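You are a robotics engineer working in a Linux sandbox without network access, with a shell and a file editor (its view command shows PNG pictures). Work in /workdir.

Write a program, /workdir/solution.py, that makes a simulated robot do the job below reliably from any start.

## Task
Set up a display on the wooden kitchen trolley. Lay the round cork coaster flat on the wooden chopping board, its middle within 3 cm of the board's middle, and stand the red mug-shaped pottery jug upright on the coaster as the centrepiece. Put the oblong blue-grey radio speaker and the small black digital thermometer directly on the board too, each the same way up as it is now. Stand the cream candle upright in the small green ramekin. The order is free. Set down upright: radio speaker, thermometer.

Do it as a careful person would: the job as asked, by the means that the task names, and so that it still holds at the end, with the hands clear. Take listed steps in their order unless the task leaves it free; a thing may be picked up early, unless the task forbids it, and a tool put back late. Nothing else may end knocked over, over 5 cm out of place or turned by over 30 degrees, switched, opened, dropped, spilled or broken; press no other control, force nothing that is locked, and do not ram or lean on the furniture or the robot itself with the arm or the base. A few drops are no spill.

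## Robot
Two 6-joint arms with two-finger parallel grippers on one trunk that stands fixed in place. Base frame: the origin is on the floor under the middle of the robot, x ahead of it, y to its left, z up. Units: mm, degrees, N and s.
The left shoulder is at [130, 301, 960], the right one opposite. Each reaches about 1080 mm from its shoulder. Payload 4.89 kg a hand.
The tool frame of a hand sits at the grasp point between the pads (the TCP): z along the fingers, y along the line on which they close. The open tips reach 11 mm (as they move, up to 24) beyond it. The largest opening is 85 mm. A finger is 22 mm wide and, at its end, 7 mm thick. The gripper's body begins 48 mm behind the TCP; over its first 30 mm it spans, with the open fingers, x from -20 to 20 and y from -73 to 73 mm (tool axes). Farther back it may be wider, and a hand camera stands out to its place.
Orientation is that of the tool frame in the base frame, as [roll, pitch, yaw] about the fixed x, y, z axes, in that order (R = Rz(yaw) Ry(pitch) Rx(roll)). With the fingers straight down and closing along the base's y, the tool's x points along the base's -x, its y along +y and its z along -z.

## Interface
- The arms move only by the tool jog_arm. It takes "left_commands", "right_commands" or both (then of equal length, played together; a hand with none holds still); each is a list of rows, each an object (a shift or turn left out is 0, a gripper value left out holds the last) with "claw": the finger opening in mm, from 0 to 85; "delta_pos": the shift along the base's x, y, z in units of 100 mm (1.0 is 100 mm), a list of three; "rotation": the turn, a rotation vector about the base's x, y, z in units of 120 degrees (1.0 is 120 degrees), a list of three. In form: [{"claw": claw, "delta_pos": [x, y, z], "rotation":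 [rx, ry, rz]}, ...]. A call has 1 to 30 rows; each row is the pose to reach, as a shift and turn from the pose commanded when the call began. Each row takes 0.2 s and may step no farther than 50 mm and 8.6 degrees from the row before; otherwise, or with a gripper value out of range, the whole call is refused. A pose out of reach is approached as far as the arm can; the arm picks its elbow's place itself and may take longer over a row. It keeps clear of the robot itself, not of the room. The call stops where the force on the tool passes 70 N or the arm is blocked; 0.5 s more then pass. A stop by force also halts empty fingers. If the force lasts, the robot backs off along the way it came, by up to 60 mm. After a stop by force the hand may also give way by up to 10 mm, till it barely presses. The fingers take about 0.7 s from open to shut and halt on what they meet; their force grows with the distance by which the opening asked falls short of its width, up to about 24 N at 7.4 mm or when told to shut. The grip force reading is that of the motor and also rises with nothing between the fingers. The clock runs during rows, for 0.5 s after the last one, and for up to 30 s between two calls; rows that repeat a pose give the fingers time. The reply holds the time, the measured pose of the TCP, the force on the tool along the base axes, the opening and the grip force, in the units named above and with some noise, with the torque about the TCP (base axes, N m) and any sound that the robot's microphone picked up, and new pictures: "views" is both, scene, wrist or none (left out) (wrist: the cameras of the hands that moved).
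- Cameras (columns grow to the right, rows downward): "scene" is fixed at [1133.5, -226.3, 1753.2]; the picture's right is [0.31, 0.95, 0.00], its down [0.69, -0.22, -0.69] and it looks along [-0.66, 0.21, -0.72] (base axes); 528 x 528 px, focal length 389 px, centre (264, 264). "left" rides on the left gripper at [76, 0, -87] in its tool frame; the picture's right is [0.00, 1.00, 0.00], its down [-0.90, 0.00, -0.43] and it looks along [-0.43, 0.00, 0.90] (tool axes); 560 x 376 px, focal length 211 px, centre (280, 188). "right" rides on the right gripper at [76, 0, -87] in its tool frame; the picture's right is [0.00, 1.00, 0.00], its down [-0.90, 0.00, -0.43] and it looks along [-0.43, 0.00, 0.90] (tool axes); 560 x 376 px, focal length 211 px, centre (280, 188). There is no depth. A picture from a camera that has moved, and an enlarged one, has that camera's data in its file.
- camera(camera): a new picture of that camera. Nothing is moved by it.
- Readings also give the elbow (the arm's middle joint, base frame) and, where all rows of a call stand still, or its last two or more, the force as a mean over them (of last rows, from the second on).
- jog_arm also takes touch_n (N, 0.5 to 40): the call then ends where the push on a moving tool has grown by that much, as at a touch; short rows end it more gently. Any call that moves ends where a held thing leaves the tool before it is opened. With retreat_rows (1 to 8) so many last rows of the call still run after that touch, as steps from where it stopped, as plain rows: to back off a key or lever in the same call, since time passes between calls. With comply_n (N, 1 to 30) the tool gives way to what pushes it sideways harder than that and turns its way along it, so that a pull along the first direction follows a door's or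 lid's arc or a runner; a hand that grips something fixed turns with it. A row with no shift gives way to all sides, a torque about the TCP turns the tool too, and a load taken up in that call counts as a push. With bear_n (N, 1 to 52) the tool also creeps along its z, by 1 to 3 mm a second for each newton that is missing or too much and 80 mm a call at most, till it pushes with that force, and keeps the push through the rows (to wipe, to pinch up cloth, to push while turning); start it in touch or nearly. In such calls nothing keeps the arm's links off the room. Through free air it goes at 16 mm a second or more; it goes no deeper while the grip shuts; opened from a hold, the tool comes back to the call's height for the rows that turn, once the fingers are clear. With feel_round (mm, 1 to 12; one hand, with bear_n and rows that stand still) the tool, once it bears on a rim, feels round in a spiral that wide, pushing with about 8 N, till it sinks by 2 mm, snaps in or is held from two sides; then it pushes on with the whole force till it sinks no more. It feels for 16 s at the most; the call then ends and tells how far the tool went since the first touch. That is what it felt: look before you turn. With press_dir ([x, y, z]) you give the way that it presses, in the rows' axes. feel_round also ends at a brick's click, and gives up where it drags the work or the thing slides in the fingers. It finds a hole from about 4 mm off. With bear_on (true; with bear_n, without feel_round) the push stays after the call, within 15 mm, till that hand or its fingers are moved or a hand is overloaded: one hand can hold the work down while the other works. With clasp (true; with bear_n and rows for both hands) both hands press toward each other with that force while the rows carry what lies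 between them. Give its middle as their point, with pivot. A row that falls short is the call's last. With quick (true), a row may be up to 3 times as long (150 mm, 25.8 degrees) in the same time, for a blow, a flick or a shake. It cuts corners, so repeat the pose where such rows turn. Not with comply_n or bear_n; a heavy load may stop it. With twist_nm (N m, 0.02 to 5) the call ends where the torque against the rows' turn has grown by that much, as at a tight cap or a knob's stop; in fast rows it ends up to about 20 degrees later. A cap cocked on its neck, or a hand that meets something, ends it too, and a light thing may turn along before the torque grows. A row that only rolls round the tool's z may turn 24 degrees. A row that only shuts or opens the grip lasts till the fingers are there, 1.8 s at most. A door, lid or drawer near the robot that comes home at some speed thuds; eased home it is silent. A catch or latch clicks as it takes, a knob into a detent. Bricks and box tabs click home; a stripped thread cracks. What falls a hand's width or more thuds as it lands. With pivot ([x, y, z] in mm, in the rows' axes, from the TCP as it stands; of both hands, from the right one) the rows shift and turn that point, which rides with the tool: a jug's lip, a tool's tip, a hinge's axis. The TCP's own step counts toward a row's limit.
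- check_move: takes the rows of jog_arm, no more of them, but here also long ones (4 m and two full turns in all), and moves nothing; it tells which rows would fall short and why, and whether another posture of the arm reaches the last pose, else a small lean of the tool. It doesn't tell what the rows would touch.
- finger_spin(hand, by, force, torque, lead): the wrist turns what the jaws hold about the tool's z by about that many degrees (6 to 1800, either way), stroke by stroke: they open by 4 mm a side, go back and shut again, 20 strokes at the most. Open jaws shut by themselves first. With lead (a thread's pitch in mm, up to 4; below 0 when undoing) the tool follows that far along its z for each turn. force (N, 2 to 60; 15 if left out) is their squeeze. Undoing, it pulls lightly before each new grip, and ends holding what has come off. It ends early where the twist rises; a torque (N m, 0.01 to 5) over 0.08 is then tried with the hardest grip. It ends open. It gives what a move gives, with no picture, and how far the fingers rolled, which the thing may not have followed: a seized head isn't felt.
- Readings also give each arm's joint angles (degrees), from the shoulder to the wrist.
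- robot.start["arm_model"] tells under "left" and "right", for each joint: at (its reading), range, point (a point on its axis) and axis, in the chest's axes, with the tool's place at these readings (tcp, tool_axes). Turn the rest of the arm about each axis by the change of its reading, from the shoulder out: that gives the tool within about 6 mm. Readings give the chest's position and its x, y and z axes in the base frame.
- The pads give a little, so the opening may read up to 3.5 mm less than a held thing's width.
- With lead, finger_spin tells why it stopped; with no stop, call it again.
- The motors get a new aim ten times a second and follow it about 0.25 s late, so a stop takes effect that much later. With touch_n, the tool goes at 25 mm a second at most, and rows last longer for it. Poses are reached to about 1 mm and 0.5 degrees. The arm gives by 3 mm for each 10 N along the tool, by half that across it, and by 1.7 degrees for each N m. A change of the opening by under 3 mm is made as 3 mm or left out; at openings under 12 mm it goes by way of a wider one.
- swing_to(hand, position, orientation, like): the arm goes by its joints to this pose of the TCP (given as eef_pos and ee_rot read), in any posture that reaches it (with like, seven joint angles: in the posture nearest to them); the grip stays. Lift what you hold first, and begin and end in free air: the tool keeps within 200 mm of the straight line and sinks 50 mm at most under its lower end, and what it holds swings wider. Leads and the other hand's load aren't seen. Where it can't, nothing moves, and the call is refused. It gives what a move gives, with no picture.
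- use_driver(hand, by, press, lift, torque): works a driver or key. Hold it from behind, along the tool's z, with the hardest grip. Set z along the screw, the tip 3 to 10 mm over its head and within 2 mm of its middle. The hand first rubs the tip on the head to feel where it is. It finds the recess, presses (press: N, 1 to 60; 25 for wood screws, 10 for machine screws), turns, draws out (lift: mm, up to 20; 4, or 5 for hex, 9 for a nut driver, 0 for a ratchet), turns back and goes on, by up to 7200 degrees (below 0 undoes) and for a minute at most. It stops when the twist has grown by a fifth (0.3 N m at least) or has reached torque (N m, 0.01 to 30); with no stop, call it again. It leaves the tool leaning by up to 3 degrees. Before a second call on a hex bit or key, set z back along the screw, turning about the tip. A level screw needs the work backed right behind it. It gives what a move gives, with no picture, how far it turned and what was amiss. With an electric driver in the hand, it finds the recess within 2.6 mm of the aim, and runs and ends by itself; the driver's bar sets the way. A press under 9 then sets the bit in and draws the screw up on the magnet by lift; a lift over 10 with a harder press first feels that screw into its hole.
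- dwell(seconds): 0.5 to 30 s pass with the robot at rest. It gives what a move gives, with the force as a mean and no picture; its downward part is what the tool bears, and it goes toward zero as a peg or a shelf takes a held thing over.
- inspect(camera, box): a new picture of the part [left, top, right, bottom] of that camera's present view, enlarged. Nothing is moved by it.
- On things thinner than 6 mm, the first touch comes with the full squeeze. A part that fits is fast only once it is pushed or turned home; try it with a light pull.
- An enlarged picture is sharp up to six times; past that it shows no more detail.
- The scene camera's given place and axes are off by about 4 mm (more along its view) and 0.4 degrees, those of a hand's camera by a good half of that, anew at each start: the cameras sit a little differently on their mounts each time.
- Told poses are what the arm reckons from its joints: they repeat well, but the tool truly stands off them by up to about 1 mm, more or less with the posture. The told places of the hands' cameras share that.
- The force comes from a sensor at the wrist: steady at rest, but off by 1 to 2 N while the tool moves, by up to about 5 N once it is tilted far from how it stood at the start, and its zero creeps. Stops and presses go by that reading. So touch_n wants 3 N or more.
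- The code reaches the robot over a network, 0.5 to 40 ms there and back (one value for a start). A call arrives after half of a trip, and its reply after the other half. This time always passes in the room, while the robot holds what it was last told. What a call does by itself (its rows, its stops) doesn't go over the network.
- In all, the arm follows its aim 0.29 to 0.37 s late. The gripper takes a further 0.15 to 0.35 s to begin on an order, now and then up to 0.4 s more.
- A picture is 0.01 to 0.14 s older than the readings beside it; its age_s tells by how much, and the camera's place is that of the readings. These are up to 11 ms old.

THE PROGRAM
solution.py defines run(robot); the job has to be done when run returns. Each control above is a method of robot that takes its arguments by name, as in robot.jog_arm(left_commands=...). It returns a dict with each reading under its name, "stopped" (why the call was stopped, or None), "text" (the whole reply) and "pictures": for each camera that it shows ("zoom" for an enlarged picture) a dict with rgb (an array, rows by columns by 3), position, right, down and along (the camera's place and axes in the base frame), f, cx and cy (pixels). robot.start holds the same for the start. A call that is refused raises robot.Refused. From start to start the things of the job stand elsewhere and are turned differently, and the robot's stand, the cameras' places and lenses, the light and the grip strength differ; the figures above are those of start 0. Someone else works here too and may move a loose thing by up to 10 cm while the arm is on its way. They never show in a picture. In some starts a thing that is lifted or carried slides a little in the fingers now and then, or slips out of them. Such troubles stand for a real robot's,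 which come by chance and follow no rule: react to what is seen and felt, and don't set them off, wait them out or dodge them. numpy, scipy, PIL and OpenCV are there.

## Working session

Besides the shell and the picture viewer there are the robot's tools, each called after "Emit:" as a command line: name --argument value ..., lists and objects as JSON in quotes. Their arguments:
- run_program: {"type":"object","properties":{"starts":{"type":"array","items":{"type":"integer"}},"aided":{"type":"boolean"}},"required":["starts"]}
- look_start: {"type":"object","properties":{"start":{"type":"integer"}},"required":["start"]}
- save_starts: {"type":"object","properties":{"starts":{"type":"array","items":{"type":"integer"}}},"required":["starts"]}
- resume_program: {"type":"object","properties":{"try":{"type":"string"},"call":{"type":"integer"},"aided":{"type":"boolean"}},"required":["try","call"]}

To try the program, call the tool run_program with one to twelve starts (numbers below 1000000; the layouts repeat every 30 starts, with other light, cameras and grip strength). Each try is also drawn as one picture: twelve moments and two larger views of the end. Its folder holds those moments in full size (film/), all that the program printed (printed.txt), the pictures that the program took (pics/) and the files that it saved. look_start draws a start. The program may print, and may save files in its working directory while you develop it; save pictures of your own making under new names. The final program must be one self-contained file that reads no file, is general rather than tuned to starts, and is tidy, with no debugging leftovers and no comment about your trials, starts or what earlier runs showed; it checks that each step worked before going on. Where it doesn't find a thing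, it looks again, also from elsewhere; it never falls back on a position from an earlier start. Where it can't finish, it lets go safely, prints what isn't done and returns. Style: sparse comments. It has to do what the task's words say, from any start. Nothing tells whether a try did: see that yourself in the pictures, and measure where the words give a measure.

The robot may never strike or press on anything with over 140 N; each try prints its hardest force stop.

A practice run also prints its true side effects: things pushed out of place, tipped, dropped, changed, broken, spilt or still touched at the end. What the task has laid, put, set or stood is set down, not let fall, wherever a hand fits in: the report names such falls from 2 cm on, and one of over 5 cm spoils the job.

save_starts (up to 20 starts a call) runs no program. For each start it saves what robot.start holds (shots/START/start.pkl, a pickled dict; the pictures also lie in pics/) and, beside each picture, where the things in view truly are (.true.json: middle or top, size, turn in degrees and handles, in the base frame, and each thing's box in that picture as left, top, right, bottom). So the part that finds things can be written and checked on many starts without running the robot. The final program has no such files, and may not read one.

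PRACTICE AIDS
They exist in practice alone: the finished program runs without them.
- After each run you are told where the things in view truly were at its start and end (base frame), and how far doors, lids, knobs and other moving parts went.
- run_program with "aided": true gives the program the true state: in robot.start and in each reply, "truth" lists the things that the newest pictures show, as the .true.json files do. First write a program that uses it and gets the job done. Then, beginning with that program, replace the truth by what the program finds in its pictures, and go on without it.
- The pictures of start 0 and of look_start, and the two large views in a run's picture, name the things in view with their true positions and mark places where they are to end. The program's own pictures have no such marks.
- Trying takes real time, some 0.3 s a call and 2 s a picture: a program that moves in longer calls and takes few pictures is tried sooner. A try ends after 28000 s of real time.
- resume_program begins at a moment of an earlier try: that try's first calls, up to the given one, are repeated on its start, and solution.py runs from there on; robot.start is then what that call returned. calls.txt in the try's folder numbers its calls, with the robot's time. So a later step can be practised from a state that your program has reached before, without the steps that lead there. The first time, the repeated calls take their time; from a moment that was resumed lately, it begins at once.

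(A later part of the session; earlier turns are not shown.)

```bash
cd /workdir && cat src/c_vision.py
```

```text
# ---------------------------------------------------------------- vision

class View:
    """A picture from the left hand, balanced on the wood's colour. mount is the camera's error, shared by all views."""

    def __init__(self, picture, tcp, tool, gap, mount):
        self.mount, self.tcp, self.tool = mount, tcp, tool
        self.origin = np.array(picture["position"], float)
        self.axes = np.column_stack([picture[k] for k in ("right", "down", "along")])
        self.f, self.centre = picture["f"], np.array([picture["cx"], picture["cy"]]) - 0.5
        rgb = picture["rgb"].astype(np.float32) / 255
        h, s, v = cv2.split(cv2.cvtColor(cv2.blur(rgb, (3, 3)), cv2.COLOR_RGB2HSV))
        wood = (h > 18) & (h < 58) & (s > 0.12) & (s < 0.55) & (v > 0.5)
        if wood.mean() > 0.03:
            rgb = rgb * (WOOD / np.median(rgb[wood], axis=0)).astype(np.float32)
        self.rgb = cv2.GaussianBlur(rgb, (0, 0), 0.7)
        self.hsv = cv2.split(cv2.cvtColor(self.rgb, cv2.COLOR_RGB2HSV))
        self.colours = {}
        self.clear = np.ones(rgb.shape[:2], np.float32)
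        for low, high in hand_boxes(gap)[:8]:
            corners = box_points(np.array(low) - 3, np.array(high) + 3, 1e3)
            corners[:, 1] = np.sign(high[1]) * np.maximum(np.abs(corners[:, 1]), 0.4 * gap)
            corners[:, 2] = np.maximum(corners[:, 2], -60)
            cv2.fillConvexPoly(self.clear, cv2.convexHull(self.project(tcp + corners @ tool.T).astype(np.int32)), 0)

    @property
    def eye(self):
        return self.origin + self.axes @ self.mount[:3]

    def project(self, points):
        p = (points - self.eye) @ (self.axes @ Rotation.from_rotvec(self.mount[3:], degrees=True).as_matrix())
        return self.f * p[..., :2] / np.maximum(p[..., 2:], 1.0) + self.centre

    def sample(self, image, pixels):
        u = np.atleast_2d(pixels).astype(np.float32)
        values = cv2.remap(image, u.reshape(len(u), -1, 2), None, cv2.INTER_LINEAR)
        return values.reshape(u.shape[:-1] + image.shape[2:])

    def plan(self, image, z):
        """The image laid onto the level plane at z, and where that plane is in view."""
        u = self.project(FLOOR + UP * z)
        return self.sample(image, u), self.sample(self.clear, u) > 0.99

    def sees(self, points, others=()):
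        seen = self.sample(self.clear, self.project(points)) > 0.99
        for other in others:
            rise = np.linspace(0.1, 1, 8)[:, None] * np.maximum(other.top - points[:, 2], 0)
            rays = (self.eye - points) / (self.eye[2] - points[:, 2:])
            inside = other.outside(points + rise[..., None] * rays).min(0) < 3
            seen &= ~(inside & (points[:, 2] < other.top - 1))
        return seen

    def colour(self, name):
        """How much each pixel looks like the named thing, from 0 to 1."""
        if name not in self.colours:
            h, s, v = self.hsv

            def hue(middle, full, none):
                return ramp(np.abs(wrap(h - middle)), none, full)

            rules = {
                "jug": lambda: hue(4, 12, 18) * ramp(s, 0.35, 0.5) * ramp(v, 0.02, 0.05),
                "ramekin": lambda: hue(120, 45, 62) * ramp(s, 0.1, 0.17) * ramp(v, 0.04, 0.08),
                "speaker": lambda: (np.maximum(hue(200, 35, 65), ramp(s, 0.14, 0.08)) * ramp(s, 0.4, 0.3)
                                    * ramp(v, 0.22, 0.36) * ramp(v, 0.75, 0.65)),
                "thermometer": lambda: ramp(v, 0.6, 0.5) * ramp(s * v, 0.1, 0.06),
                "candle": lambda: ramp(s, 0.28, 0.17) * ramp(v, 0.55, 0.7),
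                "coaster": lambda: hue(35, 6, 12) * ramp(s, 0.3, 0.4) * ramp(s, 0.68, 0.58) * ramp(v, 0.4, 0.55),
                "tin": lambda: hue(300, 35, 45) * ramp(s, 0.25, 0.4) * ramp(v, 0.1, 0.2),
                "onion": lambda: hue(30, 7, 11) * ramp(s, 0.52, 0.6) * ramp(v, 0.5, 0.65),
                "wood": lambda: hue(37, 15, 25) * ramp(s, 0.08, 0.16) * ramp(v, 0.4, 0.55),
            }
            self.colours[name] = rules.get(name, rules["wood"])().astype(np.float32)
        return self.colours[name]


def mosaic(views, make):
    """The mean over the views of a plan image, where make(view) gives the image and its valid cells."""
    total, count = 0.0, 0.0
    for view in views:
        image, valid = make(view)
        total, count = total + image * valid, count + valid
    return total / np.maximum(count, 1), count > 0


def edges(image):
    """Edges as complex numbers: their strength squared, at twice the angle of their normal."""
    gx, gy = (cv2.Sobel(image, cv2.CV_32F, *d, scale=0.125) for d in ((0, 1), (1, 0)))
    return (gx * gx - gy * gy).sum(2) + 2j * (gx * gy).sum(2)


def edge_field(view, z):
    image, valid = view.plan(view.rgb, z)
    field = edges(image)
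    return field / (np.abs(field) + 0.03 ** 2), cv2.erode(valid.astype(np.uint8), np.ones((5, 5))) > 0


def correlate(image, kernel):
    return cv2.filter2D(image.astype(np.float32), -1, kernel.astype(np.float32), borderType=cv2.BORDER_CONSTANT)


def footprint(shape, yaw):
    """Signed distance from a footprint on a patch of the grid around it."""
    n = int((np.hypot(*shape.size[:2]) / 2 + 16) / CELL)
    axis = np.arange(-n, n + 1) * CELL
    points = np.stack(np.meshgrid(axis, axis, [0.0], indexing="ij"), -1)[:, :, 0]
    return Thing("", shape, np.zeros(3), yaw).outside(points)


def outline_votes(field, distance, inset=0.0):
    gx, gy = np.gradient(distance)
    weight = np.exp(-0.5 * ((distance + inset) / 2.0) ** 2)
    kernel = weight * np.exp(2j * np.arctan2(gy, gx)) / weight.sum()
    return correlate(field.real, kernel.real) + correlate(field.imag, kernel.imag)


def region_votes(image, distance):
    inside, around = (distance < -2) & (distance > -30), (distance > 3) & (distance < 14)
    return correlate(image, inside / inside.sum() - 0.7 * around / around.sum())


def levels(name, shape):
    """At which shares of its height a thing shows its colour; glazed walls mirror the wood."""
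    if shape.kind == "roll":
        return (0.5,)
    return {"tin": (0.85,), "onion": (0.5,), "speaker": (0.5, 0.8), "thermometer": (0.1, 0.5, 0.95),
            "candle": (0.6, 1.0)}.get(name, (1.0,))


def candidates(views, name, shape, z, allowed, count, unknown=False):
    """The likeliest places and turns of a thing with its foot at z; cells marked unknown count for nothing."""
    height = shape.size[2]
    field = np.where(unknown, 0, mosaic(views, lambda v: edge_field(v, z + height - shape.rounding))[0])

    def solid(view):
        images, valid = zip(*(view.plan(view.colour(name), z + height * k) for k in levels(name, shape)))
        return np.min(images, axis=0), np.all(valid, axis=0)

    filled = np.where(unknown, 0.8, mosaic(views, solid)[0])
    yaws = {"trolley": np.arange(-10, 11, 2), "board": np.arange(-44, 45, 2)}.get(name, np.arange(0, 180, 10))
    if shape.kind == "disc":
        yaws = [0.0]
    votes = []
    for yaw in yaws:
        distance = footprint(shape, yaw)
        vote = region_votes(filled, distance)
        if shape == SHAPES[name] and name not in ("tin", "onion"):
            weight = {"board": 0.3, "coaster": 0.3, "candle": 0.5}.get(name, 1.5)
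            vote = vote * weight + outline_votes(field, distance)
        if name == "board":
            vote += outline_votes(field, distance, GROOVE_INSET)
        votes.append(vote)
    best, which = np.where(allowed, np.max(votes, axis=0), -1), np.argmax(votes, axis=0)
    found = []
    for _ in range(count):
        cell = np.unravel_index(np.argmax(best), best.shape)
        if best[cell] > 0.08:
            found.append(Thing(name, shape, np.r_[GRID[cell], z], float(yaws[which[cell]]), float(best[cell])))
        best[np.linalg.norm(GRID - GRID[cell], axis=-1) < 20] = -1
    return found


def trace(view, corners):
    """Even points along a closed convex outline, with their outward normals in the picture."""
    u = view.project(corners)
    order = cv2.convexHull(u.astype(np.float32), returnPoints=False).ravel()
    order = np.r_[order, order[0]]
    steps = np.diff(u[order], axis=0)
    run = np.r_[0, np.cumsum(np.linalg.norm(steps, axis=1))]
    at = (np.arange(120) + 0.5) * run[-1] / 120
    points = np.column_stack([np.interp(at, run, corners[order, k]) for k in range(3)])
    along = steps[np.searchsorted(run, at) - 1]
    return points, along[:, ::-1] * [1, -1] / np.linalg.norm(along, axis=1, keepdims=True)


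def match_outline(view, thing, reach, others):
    """Outline points of the thing with the picture's edges within reach (mm) of them: points, normals, pixels, weights."""
    points, normals = trace(view, thing.marks())
    seen = view.sees(points, others)
    points, normals = points[seen], normals[seen]
    if not len(points):
        return points, normals, normals, np.zeros(0)
    start = view.project(points)
    span = max(2.0, reach * view.f / np.linalg.norm(thing.foot + UP * thing.shape.size[2] - view.eye))
    offsets = np.arange(-span - 2, span + 2.01, 0.25)
    line = start[:, None] + offsets[:, None] * normals[:, None]
    across = (normals[:, ::-1] * [1, -1])[:, None]
    profile = np.mean([view.sample(view.rgb, line + k * across) for k in (-2, 0, 2)], axis=0)
    if thing.name == "board":
        grey = profile.mean(2)
        strength = np.maximum(np.minimum(grey[:, :-16], grey[:, 16:]) - grey[:, 8:-8], 0) * 2
    else:
        strength = np.linalg.norm(profile[:, 12:-4] - profile[:, 4:-12], axis=2)
        colour = view.sample(view.colour(thing.name), line)
        strength *= 0.5 + 0.3 * colour[:, :-16] + 0.2 * (colour[:, :-16] - colour[:, 16:])
    offsets = offsets[8:-8]
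    best = np.argmax(strength * np.exp(-0.5 * (offsets / span) ** 2), axis=1)
    weights = ramp(strength[np.arange(len(best)), best], 0.008, 0.04)
    return points, normals, start + offsets[best, None] * normals, weights


def misses(view, match, points):
    """By how many mm the points lie off their matched edges."""
    _, normals, pixels, _ = match
    return ((view.project(points) - pixels) * normals).sum(1) * np.linalg.norm(points - view.eye, axis=1) / view.f


def fit(views, thing, others=(), reaches=FAR_REACHES, calibrate=False):
    """Move a thing till its outline lies on the pictures' edges; its score is the share of the outline that does."""
    mount = views[0].mount
    for reach in reaches:
        matches = [match_outline(view, thing, reach, others) for view in views]
        weights = np.concatenate([m[3] for m in matches])
        if len(weights) < 40:
            return replace(thing, score=0.0)
        local = [thing.local(m[0]) for m in matches]

        def errors(x):
            if calibrate:
                mount[:] = x[3:]
            moved = thing.shifted(x[:3])
            return np.concatenate([misses(v, m, moved.world(p)) for v, m, p in zip(views, matches, local)])

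        def cost(x):
            e = errors(x)
            soft = e * np.sqrt(weights / (1 + (e / (0.35 * reach)) ** 2) ** 0.75)
            return np.r_[soft, x[:3] * 0.1, x[3:] / np.array([1, 1, 1, 0.12, 0.12, 0.12])[:len(x) - 3]]

        x = least_squares(cost, np.r_[0.0, 0.0, 0.0, mount if calibrate else []], max_nfev=12).x
        score = float(np.mean(weights * ramp(np.abs(errors(x)), 2.5, 1.2)))
        thing = replace(thing.shifted(x[:3]), score=score)
    return thing


def colour_share(views, thing, others):
    """How well the thing's colour fills its outline, less half of how well it fills a band around it."""
    inner, outer = [], []
    middle = thing.world(UP * thing.shape.size[2] * 0.7)
    core = thing.world(ring(0.35, levels(thing.name, thing.shape)[0], 120) * thing.shape.size)
    for view in views:
        points, normals = trace(view, thing.marks())
        image = view.colour(thing.name)
        body = np.vstack([middle + k * (points - middle) for k in (0.3, 0.85)] + [core])
        inner += list(view.sample(image, view.project(body))[view.sees(body, others)])
        band = view.project(points) + normals * 7 * view.f / np.linalg.norm(middle - view.eye)
        outer += list(view.sample(image, band)[view.sees(points, others)])
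    return np.mean(inner) - 0.5 * np.mean(outer) if len(outer) >= 40 and inner else 0.0


def handle_bearing(views, jug):
    votes = 0.3 * ramp(np.abs(wrap(3.0 * np.arange(120) - jug.yaw)), 10, 0)
    for view in views:
        hull = cv2.convexHull(view.project(jug.points()).astype(np.float32))
        image = view.colour("jug") - 0.4
        image = cv2.fillConvexPoly(image * view.clear, hull.astype(np.int32), 0)
        image = cv2.polylines(image, [hull.astype(np.int32)], True, 0, 5)
        u = view.project(np.array([replace(jug, yaw=3.0 * k).world(HANDLE) for k in range(120)]))
        votes += view.sample(image, u).sum(1)
    return 3.0 * float(np.argmax(votes + np.roll(votes, 1) + np.roll(votes, -1)))


class Scene:
    """What is known of the trolley and the things on it."""

    def __init__(self):
        self.things = {}

    def __getitem__(self, name):
        return self.things[name]

    def others(self, *names):
        return [part for name, thing in self.things.items() if name not in names + ("trolley",) for part in thing.parts()]

    def support(self, name, place):
        """The height at which the named thing rests at this place."""
        base = BASES.get(name)
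        if base in self.things and apart(self[base].foot, place) < 28:
            return self[base].foot[2] + (RAMEKIN_FLOOR if base == "ramekin" else self[base].shape.size[2])
        return self["board"].top if self["board"].outside(np.r_[place[:2], 0]) < 0 else TOP

    def judge_board(self, views, guess):
        """The groove places the board; its outer edge has to agree."""
        others = self.others("board")
        board = fit(views, guess, others)
        return replace(board, score=(board.score + fit(views, replace(board, name="edge"), others, (3, 3)).score) / 2)

    def find_board(self, views):
        """The groove and the edge look alike, so places one groove's inset apart are weighed against each other."""
        known = self.things.get("board")

        def best_of(guesses):
            return max((self.judge_board(views, guess) for guess in guesses), default=None,
                       key=lambda board: board.score + (0.05 if known and apart(board.foot, known.foot) < 6 else 0))

        best = best_of(candidates(views, "board", SHAPES["board"], TOP, EVERYWHERE, 3))
        if best is None or best.score < 0.35:
            return False
        best = fit(views, best, self.others("board"), NEAR_REACHES, calibrate=not known)
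        steps = GROOVE_INSET * np.array([[0, 0, 0], [1, 0, 0], [-1, 0, 0], [0, 1, 0], [0, -1, 0]])
        best = best_of(replace(best, foot=best.world(step)) for step in steps)
        self.things["board"] = fit(views, best, self.others("board"), NEAR_REACHES, calibrate=not known)
        return True

    def find_trolley(self, views):
        guesses = candidates(views, "trolley", SHAPES["trolley"], TOP, EVERYWHERE, 2, self["board"].outside(FLOOR) < 10)
        best = max((fit(views, guess, self.others()) for guess in guesses), key=lambda thing: thing.score, default=None)
        if best is None or best.score < 0.3:
            return False
        self.things["trolley"] = best
        return True

    def find_clutter(self, views):
        for name in ("tin", "onion"):
            for thing in candidates(views, name, SHAPES[name], TOP, self.free_cells(name), 1):
                if thing.score > 0.2:
                    self.things[name] = thing

    def free_cells(self, name):
        free = (self["trolley"].outside(FLOOR) < 0) | (self["board"].outside(FLOOR) < 0)
        shared = {"jug": ("coaster",), "coaster": ("jug",), "candle": ("ramekin",), "ramekin": ("candle",)}
        for other in self.others(name, "board", "onion", *shared.get(name, ())):
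            free &= other.outside(FLOOR) > 4
        return free

    def judge(self, views, guess, reaches=FAR_REACHES):
        others = self.others(guess.name)
        thing = fit(views, guess, others, reaches)
        z = self.support(thing.name, thing.foot)
        if abs(z - thing.foot[2]) > 1:
            thing = fit(views, replace(thing, foot=at_height(thing.foot, z)), others)
        borne = min(self[base].outside(thing.foot) for base in ("trolley", "board")) < 2
        covered = any(BASES.get(other.name) == thing.name and apart(other.foot, thing.foot) < 28 for other in others)
        return replace(thing, score=thing.score * max(colour_share(views, thing, others), 0.7 * covered) * borne)

    def search(self, views, name):
        """Good matches for the named thing anywhere in these views."""
        free, on_board = self.free_cells(name), self["board"].outside(FLOOR) < 0
        guesses = [self[name]] if name in self.things else []
        guesses += candidates(views, name, SHAPES[name], TOP, free & ~on_board, 3)
        guesses += candidates(views, name, SHAPES[name], self["board"].top, free & on_board, 2)
        return [match for match in (self.judge(views, guess) for guess in guesses) if match.score > CONVINCING[name]]

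    def locate(self, views, name):
        """Update the named thing from these views; tells whether it was found."""
        matches = [self.judge(views, self[name], NEAR_REACHES)] if name in self.things else []
        if not matches or matches[0].score < 0.5:
            matches += [match for match in self.search(views, name) if not matches or match.score > matches[0].score + 0.1]
        thing = max(matches, key=lambda match: match.score, default=None)
        if thing is None or thing.score < PLAUSIBLE:
            return False
        if name == "jug" and thing.upright:
            thing.yaw = handle_bearing(views, thing)
        self.things[name] = thing
        return True

    def update(self, views):
        """Find everything anew; tells whether nothing is missing."""
        if not self.find_board(views) or not ("trolley" in self.things or self.find_trolley(views)):
            return False
        names = ("jug", "ramekin", "speaker", "candle", "thermometer", "coaster")
        for name in names:
            if not self.locate(views, name):
                self.things.pop(name, None)
        self.find_clutter(views)
        return all(name in self.things for name in names)


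def slid(points, slides):
    """Points of the tool frame after slides along its x and z and swings about its y, the line on which the pads close."""
    along, down, swing = np.atleast_2d(slides).T[..., None]
    x, z = points[:, 0] + along, points[:, 2] + down
    cos, sin = np.cos(np.radians(swing)), np.sin(np.radians(swing))
    return np.stack([cos * x + sin * z, np.broadcast_to(points[:, 1], x.shape), cos * z - sin * x], -1)


def ridges(view):
    """Maps of the picture's colour edges, one for each of twelve directions."""
    image = np.log(view.rgb + 0.15)
    field = edges(cv2.GaussianBlur(image - 0.85 * image.mean(2, keepdims=True), (0, 0), 0.8))
    field /= cv2.dilate(np.abs(field), np.ones((7, 7))) + 0.008 ** 2
    return [(ramp((field * np.exp(-2j * np.pi * k / 12)).real, 0.2, 0.7) * view.clear).astype(np.float32) for k in range(12)]


def look_up(maps, directions, pixels, spread):
    maps = np.array([cv2.GaussianBlur(cv2.dilate(m, np.ones((spread, spread))), (0, 0), 0.5 + spread / 4) for m in maps])
    u = np.clip(np.round(pixels).astype(int), 0, [maps.shape[2] - 1, maps.shape[1] - 1])
    return maps[directions, u[..., 1], u[..., 0]]


class Imprint:
    """The edges of a thing that has just been gripped, in the tool frame. Later pictures show how it has slid."""

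    def __init__(self, view, thing, others):
        curves = [thing.points()]
        if thing.shape.kind == "disc":
            curves.append(thing.world(ring(thing.shape.size[0] / 2, thing.shape.size[2])))
        points, normals = (np.vstack(part) for part in zip(*(trace(view, curve) for curve in curves)))
        directions = np.round(np.arctan2(normals[:, 0], normals[:, 1]) / np.pi * 12).astype(int) % 12
        offsets = np.arange(-4, 4.1, 0.2)[:, None]
        lines = points + offsets[..., None] * (normals @ view.axes[:, :2].T)
        strength = look_up(ridges(view), directions, view.project(lines), 1) * np.exp(-offsets ** 2 / 32)
        weights = strength.max(0) * (0.3 + normals[:, 1] ** 2)
        kept = np.flatnonzero((weights > 0.05) & view.sees(points, others))
        self.points = (lines[strength.argmax(0)[kept], kept] - view.tcp) @ view.tool
        self.directions, self.weights = directions[kept], weights[kept] / weights[kept].sum()

    def track(self, view, last):
        """The likeliest slide, of those that fit alike the one nearest to the last, and how well it fits."""
        maps = ridges(view)

        def rank(slides, spread):
            pixels = view.project(view.tcp + slid(self.points, slides) @ view.tool.T)
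            fits = look_up(maps, self.directions, pixels, spread) @ self.weights
            change = np.abs(slides - last)
            order = np.argsort(change @ [0.005, 0.001, 0.0015] + 0.06 * (change.max(1) > 3) - fits)
            return slides[order], fits[order]

        rough = rank(last + box_points((-20, -5, -45), (20, 45, 45), 2.5), 5)[0][:40]
        slides, fits = rank((np.vstack([last, rough])[:, None] + box_points((-1.5,) * 3, (1.5,) * 3, 0.75)).reshape(-1, 3), 3)
        return slides[0], fits[0]
```

```bash
cd /workdir && cat src/d_motion.py src/e_plan.py
```

```text
# ---------------------------------------------------------------- motion

class Trouble(Exception):
    """A step did not go as planned."""


def downward(azimuth):
    """Fingers down, with the camera's side toward the azimuth."""
    x = heading(azimuth)
    return np.column_stack([x, np.cross(-UP, x), -UP])


def sideways(azimuth, tilt):
    """Fingers toward the azimuth, one above the other, pointing down by the tilt."""
    x = heading(azimuth + 90)
    z = turn(x, tilt) @ heading(azimuth)
    return np.column_stack([x, np.cross(z, x), z])


def spin_between(first, second):
    return Rotation.from_matrix(second @ first.T).as_rotvec(degrees=True)


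def row(origin, pose):
    return {"delta_pos": ((pose[0] - origin[0]) / 100).tolist(), "rotation": (spin_between(origin[1], pose[1]) / 120).tolist()}


class Arm:
    """Poses are pairs of the TCP's place and the tool's axes."""

    def __init__(self, robot, name):
        self.robot, self.name, self.reply = robot, name, robot.start

    @property
    def tcp(self):
        return np.array(self.reply[f"{self.name}_eef_pos"], float)

    @property
    def tool(self):
        return Rotation.from_euler("xyz", self.reply[f"{self.name}_ee_rot"], degrees=True).as_matrix()

    @property
    def gap(self):
        return float(self.reply[f"{self.name}_finger_gap"])

    @property
    def azimuth(self):
        return bearing(self.tool[:, 0]) % 360

    def jog(self, rows, **options):
        """Play rows; tells whether they were stopped."""
        self.reply = self.robot.jog_arm(**{f"{self.name}_commands": rows}, **options)
        return bool(self.reply["stopped"])

    def follow(self, poses, step=45.0, **options):
        path = [(self.tcp, self.tool)]
        for tcp, tool in poses:
            start, frame = path[-1]
            spin = spin_between(frame, tool)
            n = int(max(np.linalg.norm(tcp - start) / step, np.linalg.norm(spin) / min(step / 3, 8))) + 1
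            path += [(start + (tcp - start) * k / n, turn(spin, k / n) @ frame) for k in range(1, n + 1)]
        for first in range(0, len(path) - 1, 20):
            origin, *ahead = path[first:first + 21]
            if self.jog([row(origin, pose) for pose in ahead + ahead[-1:] * 2], **options):
                return True
        return False

    def move(self, *poses, step=45.0, slack=2.5):
        tcp, tool = poses[-1]
        for way in (poses, poses[-1:]):
            if self.follow(way, step):
                raise Trouble(f"the {self.name} arm was stopped: {self.reply['stopped']}")
            if np.linalg.norm(self.tcp - tcp) < slack and np.linalg.norm(spin_between(self.tool, tool)) < slack:
                return
        raise Trouble(f"the {self.name} arm fell short of its aim")

    def shift(self, by, step=25.0):
        self.move((self.tcp + by, self.tool), step=step)

    def probe(self, tcp, tool=None, force=4.0):
        """Move slowly toward a place; tells whether something was touched on the way."""
        return self.follow([(tcp, self.tool if tool is None else tool)], 20.0, touch_n=force)

    def set_claw(self, opening):
        self.jog([{"claw": float(opening)}] * 3)

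    def fly(self, tcp, azimuth, slack=2.5):
        """Go to a pose with the fingers down, passing above all that stands on the trolley."""
        start, end = (at_height(p, max(p[2], CRUISE)) for p in (self.tcp, tcp))
        self.move((start, self.tool), ((start + end) / 2, downward((self.azimuth + azimuth) / 2)),
                  (end, downward(azimuth)), (tcp, downward(azimuth)), slack=slack)


# ---------------------------------------------------------------- planning

@dataclass(frozen=True)
class Grip:
    """A hold from above: the hand's turn against the thing's own, and the TCP's height over its foot."""
    turn: float
    width: float
    height: float
    opening: float

    def pose(self, thing):
        return thing.foot + UP * self.height, (thing.yaw + self.turn) % 360


GRIPS = {
    "candle": [Grip(a, 50, z, 72) for a in range(0, 360, 15) for z in (70, 84)],
    "jug": [Grip(a, 69, z, 85) for a in (45, 135, 225, 315) for z in (72, 84)],
    "speaker": [Grip(a, 55, z, gap) for a in (0, 180) for z in (30, 42) for gap in (78, 68)],
    "thermometer": [Grip(a, width, z, width + spare) for a, width in ((0, 22), (90, 56), (180, 22), (270, 56))
                    for z in (33, 46) for spare in (24, 14)],
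}


class Load:
    """A thing in the hand: its foot and axes in the tool frame when it was gripped, and how it has slid since."""

    def __init__(self, thing, grip, view, others):
        self.thing, self.grip, self.imprint = thing, grip, Imprint(view, thing, others)
        self.frame = (thing.world(np.vstack([np.zeros(3), np.eye(3)])) - view.tcp) @ view.tool
        self.slide = np.zeros(3)

    @property
    def pose(self):
        foot, *ends = slid(self.frame, self.slide)[0]
        return foot, (np.array(ends) - foot).T

    @property
    def overlap(self):
        """How far the thing still reaches in between the fingers."""
        return tip_reach(self.grip.width) + self.thing.shape.size[2] - self.grip.height - self.slide[1]

    def at(self, tcp, tool):
        foot, axes = self.pose
        return self.thing.posed(tcp + tool @ foot, tool @ axes)

    def hand_pose(self, thing):
        foot, axes = self.pose
        tool = thing.axes @ axes.T
        return thing.foot - tool @ foot, tool


def hand_points(gap, step=14):
    return np.vstack([box_points(low, high, step) for low, high in hand_boxes(gap)])


def clearance(points, obstacles):
    return min(float(obstacle.distance(points).min()) for obstacle in obstacles)


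def underside(thing):
    def sole(part):
        half = np.array(part.shape.size) * [0.5, 0.5, 0]
        return part.world(np.vstack([ring(half[0] * k, 0, 24) for k in (0.5, 1)]) if part.shape.kind == "disc"
                          else box_points(-half, half, 12))

    return np.vstack([sole(part) for part in thing.parts()])


def hold_merit(thing, grip, obstacles):
    """How roomy, deep and easy on the wrist a hold is, or None where it cannot be had."""
    tcp, azimuth = grip.pose(thing)
    if abs(azimuth - 180) > 120:
        return None
    room = clearance(tcp + hand_points(grip.opening) @ downward(azimuth).T, obstacles)
    if room < 1:
        return None
    return min(room, 12) + 0.3 * min(grip.opening - grip.width, 20) - 0.02 * abs(azimuth - 180) - 0.2 * grip.height


def goals(scene, name):
    """The poses in which the named thing may end, each with how well it suits the display."""
    thing, board = scene[name], scene["board"]
    if name in BASES:
        places = [(scene[BASES[name]].foot, thing.yaw + angle, 0) for angle in range(0, 360, 15)]
    else:
        board = replace(board, yaw=wrap(board.yaw, 180))
        liked = np.array([-140, 0] if name == "speaker" else [145, -70])
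        places = [(board.world([x, y, 0]), board.yaw + angle, -0.05 * apart([x, y], liked))
                  for x in (-148, -138, 138, 148) for y in ((0,) if name == "speaker" else (-70, 0, 70)) for angle in (90, 270)]
    return [(replace(thing, foot=at_height(place, scene.support(name, place)), yaw=yaw), worth) for place, yaw, worth in places]


def resting_places(scene, thing):
    """Level places close by where a held thing can wait."""
    places = []
    for step in box_points([-150, -150, 0], [150, 150, 0], 25):
        board = scene["board"]
        rest = replace(thing, foot=at_height(thing.foot + step, TOP), lean=np.eye(3))
        edge = board.outside(underside(rest))
        if edge.max() < -3:
            rest = replace(rest, foot=at_height(rest.foot, board.top))
        if edge.max() < -3 or (edge.min() > 12 and scene["trolley"].outside(underside(rest)).max() < -3):
            places.append((rest, -0.2 * np.linalg.norm(step) - 0.2 * max(130 - apart(rest.foot, board.foot), 0)))
    return places


def best_place(scene, thing, grip, places):
    """The merit and the pose of the best of these places for a thing held by this grip."""
    obstacles, rated = scene.others(thing.name) + [SHOULDER], []
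    for place, worth in places:
        room = clearance(underside(place), [other for other in obstacles if other.name != "board"
                                            and not (other.name == BASES.get(thing.name) and apart(other.foot, place.foot) < 1)])
        merit = hold_merit(place, grip, obstacles) if room > 8 else None
        if merit is not None:
            swing = abs(grip.pose(place)[1] - grip.pose(thing)[1])
            rated.append((merit + worth + 0.3 * min(room, 35) - 0.03 * swing, place))
    return max(rated, key=lambda pair: pair[0], default=(None, None))


def choose_grip(scene, name):
    """The best grip and goal for the named thing, if there is room for any."""
    thing, rated = scene[name], []
    merits = [(hold_merit(thing, grip, scene.others(name) + [SHOULDER]), grip) for grip in GRIPS[name]]
    for merit, grip in sorted((pair for pair in merits if pair[0] is not None), key=lambda pair: -pair[0])[:8]:
        worth, goal = best_place(scene, thing, grip, goals(scene, name))
        if goal:
            rated.append((merit + 0.5 * worth, grip, goal))
    return max(rated, key=lambda option: option[0])[1:] if rated else None


def route(scene, name, cloud, start, end, swing):
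    """A low way over the trolley, in short strides, for a cloud of points that rides with a point and turns by swing.

    Gives the point's places, each with the turn made by then."""
    trolley, obstacles = scene["trolley"], scene.others(name) + [SHOULDER]
    half = np.array(trolley.shape.size) * [0.5, 0.5, 0] - [60, 60, 0]
    lowest = TOP + HEADROOM - cloud[:, 2].min()

    def height(way):
        swept = np.vstack([at_height(p, 0) + cloud @ turn(UP, p[2]).T for p in way])
        z = lowest
        for obstacle in obstacles:
            near = obstacle.outside(swept) < (3 if obstacle is SHOULDER else 10)
            if near.any():
                z = max(z, obstacle.top + HEADROOM - swept[near, 2].min())
        return z

    first, last = at_height(start, 0), at_height(end, swing)
    vias = sorted(trolley.world(box_points(-half, half, 55)), key=lambda via: apart(start, via) + apart(via, end))
    best, least = None, np.inf
    for via in [(start + end) / 2, *vias]:
        length = apart(start, via) + apart(via, end)
        if length > min(least, apart(start, end) + 250):
            break
        for share in (0.5, 0, 1) if abs(swing) > 20 else (0.5,):
            stops = [first]
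            for corner in (at_height(via, swing * share), last):
                strides = np.ceil(max(apart(stops[-1], corner) / STRIDE, abs(corner[2] - stops[-1][2]) / 25, 1))
                stops += list(np.linspace(stops[-1], corner, int(strides) + 1)[1:])
            needs = [height(np.linspace(a, b, 4)) for a, b in zip(stops, stops[1:])]
            heights = np.maximum(needs + needs[-1:], needs[:1] + needs)
            cost = length + 3 * np.maximum(heights - lowest - SHAPES["board"].size[2], 0).sum()
            if cost < least:
                best, least = [(at_height(stop, z), stop[2]) for stop, z in zip(stops, heights)], cost
    return best
```

```bash
cd /workdir && cat src/f_job.py; cat tools/dev.py tools/mk.sh tools/sum.py tools/x3.py
```

```text
# ---------------------------------------------------------------- the job

class Job:
    def __init__(self, robot):
        self.robot = robot
        self.left, self.right = Arm(robot, "left"), Arm(robot, "right")
        self.scene = Scene()
        self.mount = np.zeros(6)
        self.load = self.view = None

    def picture(self, box):
        zoom = self.robot.inspect(camera="left", box=list(box))["pictures"]["zoom"]
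        return View(zoom, self.left.tcp, self.left.tool, self.left.gap, self.mount)

    def survey(self, thorough):
        """Look over the whole trolley, from more sides while something is missing."""
        self.left.move((at_height(self.left.tcp, max(self.left.tcp[2], CRUISE)), self.left.tool), step=25, slack=30)
        self.left.set_claw(85)
        views = []
        for number, stations in enumerate(STATIONS):
            for x, y, azimuth in sorted(stations, key=lambda station: apart(station, self.left.tcp)):
                self.left.fly(np.array([x, y, SURVEY_HEIGHT]), azimuth, slack=30)
                views.append(self.picture(WIDE))
            if (number or not thorough) and self.scene.update(views):
                return

    def stays(self, name, box, slack):
        """Find the named thing anew from where the left hand is; tells whether it is about where it was."""
        before = self.scene[name]
        self.view = self.picture(box)
        if not self.scene.locate([self.view], name):
            raise Trouble(f"the {name} is not where it was expected")
        return apart(before.foot, self.scene[name].foot) < slack and abs(wrap(before.yaw - self.scene[name].yaw)) < 12

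    def hover(self, name):
        """Look at the named thing from straight above."""
        for _ in range(4):
            self.left.fly(at_height(self.scene[name].foot, CRUISE) - [30, 0, 0], 180, slack=30)
            if self.stays(name, CLOSE, 25):
                return
        raise Trouble(f"the {name} does not keep its place")

    def reach_for(self, name, grip):
        """Bring the open fingers around the named thing, looking at each stage; tells whether it stayed in place."""
        hand = self.left
        tcp, azimuth = grip.pose(self.scene[name])
        hand.fly(at_height(tcp, CRUISE), azimuth, slack=10)
        hand.set_claw(grip.opening)
        for z, box, slack in ((self.scene[name].top + 40, CLOSE, 10), (tcp[2], NEAR, 7)):
            if not self.stays(name, box, slack):
                return False
            tcp, azimuth = grip.pose(self.scene[name])
            hand.move((at_height(tcp, hand.tcp[2]), downward(azimuth)), slack=5)
            if hand.probe(at_height(tcp, z), downward(azimuth)):
                raise Trouble(f"the fingers met something on the way down to the {name}")
        return not 0 < fit([self.picture(NEAR)], self.scene[name], self.scene.others(name), NEAR_REACHES).score < 0.5

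    def take(self, name):
        """Grip the named thing; gives its goal."""
        hand = self.left
        for _ in range(4):
            plan = choose_grip(self.scene, name)
            if not plan:
                raise Trouble(f"there is no room to take the {name}")
            grip, goal = plan
            if self.reach_for(name, grip):
                break
        else:
            raise Trouble(f"the {name} does not keep its place")
        hand.set_claw(0)
        if abs(hand.gap - grip.width) > 6:
            hand.set_claw(grip.opening)
            raise Trouble(f"the fingers did not close on the {name}")
        thing, across = self.scene[name], hand.tool[:, 1]
        centred = replace(thing, foot=thing.foot - across * (across @ (thing.foot - hand.tcp)), yaw=hand.azimuth - grip.turn)
        self.load = Load(centred, grip, self.picture(NEAR), self.scene.others(name))
        return goal

    def held(self):
        return self.load.at(self.left.tcp, self.left.tool)

    def check_load(self):
        """Look at the held thing; tells whether it sits in the fingers as it did."""
        load, name = self.load, self.load.thing.name
        self.scene.things[name] = self.held()
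        if self.left.gap < load.grip.width - 6:
            self.load = None
            raise Trouble(f"the {name} has slipped out")
        self.view = self.picture(NEAR)
        slide, match = load.imprint.track(self.view, load.slide)
        if match < 0.4 or (np.abs(slide - load.slide) < [4, 3.5, 4.5]).all():
            return True
        load.slide = slide
        return False

    def lift(self, z, least_overlap):
        """Hold the thing upright with its foot at z, however it slides."""
        for _ in range(6):
            if self.load.overlap < least_overlap:
                break
            thing = self.held()
            self.left.move(self.load.hand_pose(replace(thing, foot=at_height(thing.foot, z), lean=np.eye(3))), step=14, slack=6)
            if self.check_load():
                return
        raise Trouble(f"the {self.load.thing.name} slides too far in the fingers")

    def carry(self, goal, least_overlap):
        """Bring the held thing over its goal, low and upright, looking at it after each stride."""
        thing = replace(self.held(), lean=np.eye(3))
        tcp, tool = self.load.hand_pose(thing)
        cloud = np.vstack([tcp + hand_points(self.load.grip.width, 20) @ tool.T, underside(thing)]) - thing.foot
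        swing = self.load.grip.pose(goal)[1] - self.load.grip.pose(thing)[1]
        first, *stops = route(self.scene, thing.name, cloud, thing.foot, goal.foot, swing)
        self.lift(first[0][2], least_overlap)
        for foot, turned in stops:
            pose = self.load.hand_pose(replace(thing, foot=foot, yaw=thing.yaw + turned))
            touched = self.left.probe(*pose, force=6)
            if not self.check_load():
                self.lift(foot[2], least_overlap)
            elif touched or np.linalg.norm(self.left.tcp - pose[0]) > 6:
                raise Trouble(f"the way of the {thing.name} is blocked")

    def set_down(self, goal):
        hand = self.left
        for _ in range(3):
            tcp, tool = self.load.hand_pose(goal)
            hand.move((at_height(tcp, hand.tcp[2]), tool), step=14)
            touched = hand.probe(tcp - UP * (8 + max(self.load.slide[1], 0)), tool)
            self.check_load()
            thing = self.held()
            if thing.tilt < 10 and thing.foot[2] < goal.foot[2] + (12 if touched else 2):
                self.scene.things[goal.name] = goal
                return self.let_go()
            self.lift(max(thing.foot[2], goal.foot[2]) + HEADROOM, 0)
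        raise Trouble(f"the {goal.name} does not come to rest where it should")

    def let_go(self):
        hand, grip, top, self.load = self.left, self.load.grip, self.held().top, None
        hand.set_claw(min(grip.opening, grip.width + 16))
        hand.move((at_height(hand.tcp, max(hand.tcp[2] + 20, top + 40)), hand.tool), step=12, slack=10)

    def put_aside(self):
        """Set the held thing down at a level place close by, or failing that, right where it is."""
        try:
            self.check_load()
            rest = best_place(self.scene, self.held(), self.load.grip, resting_places(self.scene, self.held()))[1]
            if rest:
                if apart(rest.foot, self.held().foot) > 5:
                    self.carry(rest, 0)
                self.set_down(rest)
        finally:
            if self.load:
                self.left.probe(at_height(self.left.tcp, TOP + self.load.grip.height - 8))
                self.let_go()

    def transfer(self, name):
        goal = self.take(name)
        try:
            for _ in range(3):
                self.carry(goal, 20)
                if name not in BASES:
                    break
                if not self.scene.locate([self.view], BASES[name]):
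                    raise Trouble(f"the {BASES[name]} is not where it was expected")
                if BASES[name] in self.unfinished():
                    raise Trouble(f"the {BASES[name]} is out of its place")
                before, goal = goal, replace(goal, foot=at_height(self.scene[BASES[name]].foot, goal.foot[2]))
                if apart(before.foot, goal.foot) < 6:
                    break
            self.set_down(goal)
        finally:
            if self.load:
                self.put_aside()

    def drag_coaster(self, way, behind):
        """Press on the coaster, this far behind its middle, and slide it along the way."""
        coaster, hand = self.scene["coaster"], self.left
        spot = coaster.foot - way / np.linalg.norm(way) * behind
        obstacles = self.scene.others("coaster", "board") + [SHOULDER]
        contact = at_height(spot, coaster.top + tip_reach(DRAG_GAP))

        def merit(azimuth):
            points = np.vstack([contact + way * k + hand_points(DRAG_GAP) @ downward(azimuth).T for k in (0, 0.5, 1)])
            return min(clearance(points, obstacles), 25) - 0.03 * abs(azimuth - 180)

        azimuth = max(range(75, 286, 15), key=merit)
        hand.set_claw(DRAG_GAP)
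        hand.fly(at_height(contact, CRUISE - 20), azimuth, slack=10)
        if hand.probe(contact + UP * 15):
            raise Trouble("the fingers met something on the way down to the coaster")
        if not self.stays("coaster", NEAR, 10):
            return hand.set_claw(85)
        if not hand.probe(contact - UP * 6, force=3) or hand.tcp[2] > contact[2] + 8:
            raise Trouble("the fingers did not come down on the coaster")
        hand.jog([{}] * 4, bear_n=6)
        hand.follow([(hand.tcp + way, hand.tool)], 5.0, bear_n=6)
        hand.move((hand.tcp + UP * 100, hand.tool), step=25, slack=10)
        self.scene.things["coaster"] = replace(coaster, foot=coaster.foot + 0.8 * way)
        hand.set_claw(85)

    def overhang_coaster(self):
        """Slide the coaster till a third of it stands out over the trolley's front edge."""
        for _ in range(6):
            self.hover("coaster")
            trolley = fit([self.view], self.scene["trolley"], self.scene.others(), reaches=(6, 4, 2.5))
            inside = trolley.local(self.scene["coaster"].foot)[1] + trolley.shape.size[1] / 2
            if inside < 20:
                return
            self.drag_coaster(heading(trolley.yaw - 90) * min((inside - 15) * 1.2, inside - 10), 15)
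        raise Trouble("the coaster does not slide to the edge")

    def pinch_coaster(self):
        hand, tool = self.right, sideways(PINCH_AZIMUTH, 0)
        ahead = tool[:, 2]

        def pinch():
            return at_height(self.scene["coaster"].foot, TOP + 3) - ahead * (50 - PINCH_DEPTH + tip_reach(0))

        hand.move((pinch() - ahead * 150 + [-100, 0, 150], tool), (pinch() - ahead * 90, tool))
        hand.set_claw(24)
        hand.move((pinch() - ahead * 45, tool), step=20)
        if hand.probe(pinch(), tool) and apart(hand.tcp, pinch()) > 8:
            raise Trouble("the fingers met something on the way to the coaster")
        if not self.stays("coaster", CLOSE, 5):
            raise Trouble("the coaster has moved")
        hand.set_claw(0)
        if not 2 < hand.gap < 9:
            raise Trouble("the fingers did not close on the coaster")

    def lay_coaster(self):
        """Lower the coaster's far edge onto the board, then let the near edge down on the lower finger."""
        hand, board, ahead = self.right, self.scene["board"], heading(PINCH_AZIMUTH)
        span = 100 - PINCH_DEPTH + tip_reach(0)

        def pose(edge, tilt):
            tool = sideways(PINCH_AZIMUTH, tilt)
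            return edge - tool[:, 2] * span, tool

        edge = hand.tcp + ahead * span
        hand.move(*[pose(edge + UP * rise, tilt) for rise, tilt in ((8, 0), (14, 14), (18, 28))], step=10)
        tcp, tool = pose(at_height(board.foot + ahead * 42, board.top + 2.5), 28)
        disc = ring(50, 0)[:, [0, 2, 1]] + [0, 0, span - 50]
        cloud = np.vstack([hand_points(5, 20), disc]) @ tool.T
        hand.move(*[(place, tool) for place, _ in route(self.scene, "coaster", cloud, hand.tcp, tcp, 0)], step=20)
        if not hand.probe(tcp - UP * 9, tool, force=3):
            raise Trouble("the coaster did not touch the board")
        tip = at_height(hand.tcp + tool[:, 2] * tip_reach(0) - ahead * 8, board.top + 8)
        hand.set_claw(36)
        steep = sideways(PINCH_AZIMUTH, 50)
        hand.move((tip - steep[:, 2] * tip_reach(36) + steep[:, 1] * np.sign(steep[2, 1]) * 18, steep), step=7)
        hand.shift(-ahead * 45, step=6)
        hand.shift(UP * 100)
        self.scene.things["coaster"] = replace(self.scene["coaster"], foot=at_height(board.foot, board.top))

    def park_right(self):
        hand = self.right
        if np.linalg.norm(hand.tcp - PARK) < 30:
            return
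        if hand.tcp[2] < TOP + 25:
            hand.set_claw(24)
            hand.shift(-hand.tool[:, 2] * 60)
        hand.move((at_height(hand.tcp, max(hand.tcp[2], CRUISE)), hand.tool), slack=30)
        hand.move(((hand.tcp + PARK) / 2 + [50, 0, 0], hand.tool), (PARK, downward(180)), slack=30)

    def place_coaster(self):
        if self.scene["coaster"].foot[2] < TOP + 5:
            self.overhang_coaster()
            try:
                self.pinch_coaster()
                self.left.fly(np.array([500.0, 400.0, SURVEY_HEIGHT]), 180, slack=30)
                self.lay_coaster()
            finally:
                self.park_right()
        for _ in range(5):
            self.hover("coaster")
            way = at_height(self.scene["board"].foot - self.scene["coaster"].foot, 0)
            if np.linalg.norm(way) < 10:
                return
            self.drag_coaster(way * 1.1, -12)

    def unfinished(self):
        """The things that do not yet stand as asked."""
        things = self.scene.things

        def done(name):
            base = BASES.get(name, "board")
            if name not in things or base not in things or not things[name].upright:
                return False
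            if name == "coaster":
                return apart(things[name].foot, things[base].foot) < 22
            if name in BASES:
                return apart(things[name].foot, things[base].foot) < 16 and (name == "candle" or done(base))
            return things[base].outside(underside(things[name])).max() < -3

        return [name for name in ORDER if not done(name)]

    def next_step(self, tries):
        """The next thing to deal with; one that keeps failing waits for the others."""
        todo = self.unfinished()
        for name in sorted(todo, key=lambda name: tries[name] // 2):
            if (tries[name] < 6 and {name, BASES.get(name, "board"), "trolley"} <= set(self.scene.things)
                    and BASES.get(name) not in todo and (name == "coaster" or choose_grip(self.scene, name))):
                return name
        return None

    def work(self):
        tries, idle = dict.fromkeys(ORDER, 0), 0
        while idle < 3:
            name = None
            try:
                self.park_right()
                self.survey(thorough=idle > 0 or not self.scene.things)
                if not self.unfinished():
                    return
                name = self.next_step(tries)
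                if name:
                    tries[name] += 1
                    self.place_coaster() if name == "coaster" else self.transfer(name)
            except (Trouble, self.robot.Refused) as trouble:
                print(f"Looking again: {trouble}.")
            idle = 0 if name else idle + 1


def run(robot):
    job = Job(robot)
    job.work()
    todo = job.unfinished()
    print("Not done: " + ", ".join(todo) if todo else "The display is set up.")


# ======== development wrapper ========
import json as _json, time as _time, pickle as _pickle, traceback as _tb
np.set_printoptions(precision=1, suppress=True, linewidth=200)
_KEY = {'pottery jug': 'jug', 'candle': 'candle', 'radio speaker': 'speaker', 'room thermometer': 'thermometer', 'ramekin': 'ramekin',
        'cork coaster': 'coaster', 'chopping board': 'board', 'sachet tin': 'tin', 'onion': 'onion'}
_T = {}; _S = {'n': 0, 'clock': 0, 'pic': 0}
_F = open('log.txt', 'w')
def _log(*a):
    print('%3d %6.1f' % (_S['n'], _S['clock']), *a, file=_F, flush=True)
def _see(r):
    if 'clock' in r: _S['clock'] = r['clock']
    for t in r.get('truth') or []:
        k = _KEY.get(t['name'])
        if not k: continue
        o = _T.get(k)
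        if o is None or np.linalg.norm(np.subtract(o['centre'], t['centre'])) > 2.5 or abs(o.get('tilt', 0) - t.get('tilt', 0)) > 2 or abs(wrap(o.get('yaw', 0) - t.get('yaw', 0))) > 3:
            _log('   TRUE', k, t['centre'], 'yaw', t.get('yaw'), 'tilt', t.get('tilt'), 'foot', t.get('foot_top_z'))
        _T[k] = t
class _Proxy:
    def __init__(s, r):
        s.r = r; s.start = r.start; s.Refused = r.Refused; _see(r.start)
    def __getattr__(s, k):
        f = getattr(s.r, k)
        def g(**kw):
            r = f(**kw); _S['n'] += 1
            if 'clock' in r: _S['clock'] = r['clock']
            if k == 'jog_arm':
                h = 'left' if 'left_commands' in kw else 'right'; rows = kw[h + '_commands']
                _log('  jog', h[0], len(rows), {a: b for a, b in kw.items() if 'commands' not in a} or '', 'claw=%s' % rows[0]['claw'] if 'claw' in rows[0] else '',
                     r[h + '_eef_pos'], r[h + '_ee_rot'], 'F', r[h + '_wrist_force'], 'T', r[h + '_wrist_torque'], 'gap', r[h + '_finger_gap'], 'STOP ' + r['stopped'][:110] if r['stopped'] else '',
                     ' '.join(l for l in r['text'].split('\n') if 'sound' in l or 'short' in l or 'heard' in l)[:200])
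            elif k != 'inspect': _log('  call', k, r.get('text', '')[:200])
            _see(r)
            return r
        return g
def _err(t):
    g = _T.get(t.name)
    if not g: return ''
    c = np.array(g['centre'], float)
    if t.name == 'jug': c -= 21 * heading(g['yaw'])
    return 'err %s %s' % ((t.foot - c)[:2], '%.0f' % wrap(t.yaw - g['yaw'], 360 if t.name == 'jug' else 180) if t.shape.kind != 'disc' or t.name == 'jug' else '')
def _show(t):
    return 'None' if t is None else '%s %s %s yaw %.0f score %.2f %s' % (t.name, '' if t.upright else t.shape, t.foot, t.yaw, t.score, _err(t))
def _wrap(cls, name, after=None, before=None):
    f = getattr(cls, name) if cls else globals()[name]
    def g(*a, **k):
        if before: before(*a, **k)
        try: r = f(*a, **k)
        except Trouble as e:
            if not getattr(e, 'seen', 0): _log('TROUBLE', name, e); e.seen = 1
            raise
        if after: after(r, *a, **k)
        return r
    if cls: setattr(cls, name, g)
    else: globals()[name] = g
_vi = View.__init__
def _vinit(s, picture, tcp, tool, gap, mount, *a, **k):
    _vi(s, picture, tcp, tool, gap, mount, *a, **k); n = _S['n']
    if 'job' not in _S: return
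    cv2.imwrite('v%03d.png' % n, picture['rgb'][:, :, ::-1])
    d = {k: v for k, v in picture.items() if k != 'rgb'}
    _pickle.dump(dict(pic=d, tcp=tcp, tool=tool, gap=gap, mount=mount.copy(), truth=dict(_T),
                      things={k: (t.shape.kind, t.shape.size, t.shape.rounding, t.foot, t.yaw, t.lean) for k, t in _S['job'].scene.things.items()}), open('v%03d.pkl' % n, 'wb'))
    _log('  picture v%03d' % n)
View.__init__ = _vinit
_wrap(Job, '__init__', after=lambda r, s, *a: _S.update(job=s))
_wrap(Scene, 'search', after=lambda r, s, v, n, *a, **k: _log('    search', n, '->', _show(max(r, key=lambda t: t.score, default=None))))
def _inhand(r, im, view, last):
    L = _S['job'].load; g = _T.get(L.thing.name); t = L.thing
    mid = (t.world([21 if t.name == 'jug' else 0, 0, t.shape.size[2] / 2]) - _S['ref'].tcp) @ _S['ref'].tool
    true = (np.array(g['centre']) - view.tcp) @ view.tool if g else mid
    _log('  HAND %s fit %.2f slide %s' % (t.name, r[1], r[0]), 'true %s err %s tilt %s' % ((true - mid)[[0, 2]], (slid(mid[None], r[0])[0, 0] - true)[[0, 2]], g and g['tilt']))
_wrap(Imprint, 'track', after=_inhand)
_wrap(Imprint, '__init__', after=lambda r, s, v, *a: _S.update(ref=v))
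_wrap(Scene, 'locate', after=lambda r, s, v, n, *a, **k: _log('  LOC%d' % len(v), r, _show(s.things.get(n))))
_wrap(Scene, 'update', after=lambda r, s, v: _log('UPDATE', r, _show(s.things.get('board')), '|', _show(s.things.get('trolley')), [k for k in ('tin', 'onion') if k in s.things]))
_wrap(None, 'choose_grip', after=lambda r, s, n, *a, **k: _log('  grip', n, *((r[0], 'goal', r[1].foot, '%.0f' % r[1].yaw) if r else ('none',))))
for _m in [m for m in vars(Job) if not m.startswith('_') and m not in ('picture', 'stays', 'check_load', 'unfinished', 'work', 'held', 'next_step', 'park_right') and callable(getattr(Job, m))]:
    _wrap(Job, _m, before=lambda s, *a, _m=_m, **k: _log('>', _m, *[x if isinstance(x, (str, np.ndarray, int, float)) else '' for x in a]))
_run = run
def run(robot):
    t0 = _time.process_time()
    try: _run(_Proxy(robot))
    except Exception:
        _log(_tb.format_exc()); raise
    _log('END cpu %.0f' % (_time.process_time() - t0))
#!/bin/bash
# mk.sh dev [extra] | mk.sh final
cd /workdir
if [ "$1" = dev ]; then cat src/*.py tools/dev.py $2 > solution.py; else cat src/*.py > solution.py; fi
python3 -m py_compile solution.py && wc -l solution.py
"""summary of dev logs: troubles, surprises, end state"""
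import sys,glob,re,numpy as np
for d in sorted(sum([glob.glob('runs/%s*'%a) for a in sys.argv[1:]],[]),key=lambda d:(d[:8],int(d.split('start')[1]))):
    L=open(d+'/log.txt').read().split('\n'); T={}; out=[]; step=''; low={}
    for i,l in enumerate(L):
        if '> transfer' in l or '> place_coaster' in l: step=l.split()[-1].replace('place_','')
        m=re.search(r'TRUE (\w+) \[(.*?)\] yaw (\S+) tilt (\S+)',l)
        if m:
            k=m[1]; c=np.array(eval('['+m[2]+']')); tilt=float(m[4])
            if k in T and (k!=step and np.linalg.norm(c-T[k][0])>2.5 or (tilt>9 and k!='coaster')): out.append(l[:130]+'  (in '+step+', from %s)'%T[k][0])
            T[k]=(c,float(m[3]),tilt)
        m=re.search(r'LOC(\d) True (\w+) .*score (\S+) err \[(.*?)\]',l)
        if m:
            e=np.linalg.norm([float(x) for x in m[4].split()]); low[m[2]]=min(low.get(m[2],1),float(m[3]))
            if e>7: out.append(l[:130])
        m=re.search(r'HAND (\w+) fit (\S+) slide \[(.*?)\] true \[(.*?)\] err \[(.*?)\]',l)
        if m:
            v=[np.array([float(x) for x in m[k].split()]) for k in (3,4,5)]; low['H'+m[1]]=min(low.get('H'+m[1],1),float(m[2]))
            if np.linalg.norm(v[2])>6 or np.linalg.norm(v[1]-last)>3 or abs(v[0][2]-lsw)>5: out.append(l[:130]); last=v[1]; lsw=v[0][2]
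        if '> take' in l: last=np.zeros(2); lsw=0
        if 'TROUBLE' in l or 'False' in l or 'Error' in l or ('STOP' in l and 'as much' not in l): out.append(re.sub(r' T \[.*?\]','',l)[:230])
    print('==',d,L[-2][:40],'low',' '.join('%s%.2f'%(k[:3],v) for k,v in low.items() if v<0.55))
    for l in out[:14]: print('   ',l)
def _work(self):
    self.park_right(); self.survey(); hand=self.left
    for name in ('candle','thermometer','speaker','jug'):
        try: grip,goal=choose_grip(self.scene,name)
        except Trouble: continue
        try:
            tcp,az=grip.pose(self.scene[name]); hand.fly(at_height(tcp,CRUISE),az,slack=10); hand.set_claw(grip.opening)
            for z in (CRUISE-1,self.scene[name].top+40):
                hand.probe(at_height(tcp,z),downward(az)); self.stays(name,CLOSE,10); tcp,az=grip.pose(self.scene[name]); hand.move((at_height(tcp,z),downward(az)),slack=5)
            hand.probe(tcp,downward(az)); self.picture(NEAR); hand.set_claw(0); hand.jog([{}]*3)
            _log('REF',name); self.picture(NEAR); T=hand.tcp; R=downward(az)
            for dx,dz,sw in ((0,0,0),(0,4,0),(2,5,4),(0,12,0),(0,22,0),(6,20,15),(-8,18,-28),(0,30,6)):
                dz=min(dz,self.scene[name].top-tcp[2]+8)
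                if dz:
                    hand.set_claw(grip.width+8); hand.move((T+R[:,0]*dx+UP*dz,turn(R[:,1],sw)@R),step=20); hand.set_claw(0); hand.jog([{}]*2)
                a,b=hand.tcp,hand.tool; _log('CASE',name,(a-T)@R,spin_between(R,b)@R[:,1])
                hand.move((a+UP*20,b),step=14); self.picture(NEAR)
                way=self.scene['board'].foot-a; way[2]=0; way*=60/np.linalg.norm(way)
                if name in('jug','candle'): hand.move((a+UP*60,b),(a+UP*60+way,turn(UP,20)@b),step=20); self.picture(NEAR); hand.move((a+UP*60,b),step=20)
                else: hand.move((a+UP*110,b),(a+UP*110+way,turn(UP,20)@b),step=20); self.picture(NEAR); hand.move((a+UP*110,b),step=20)
                hand.move((a,b),step=14)
            hand.set_claw(grip.opening)
        except Trouble as e: _log('skip',e); hand.set_claw(grip.opening)
        hand.move((at_height(hand.tcp,CRUISE),downward(az)),slack=10)
    return []
Job.work=_work
```

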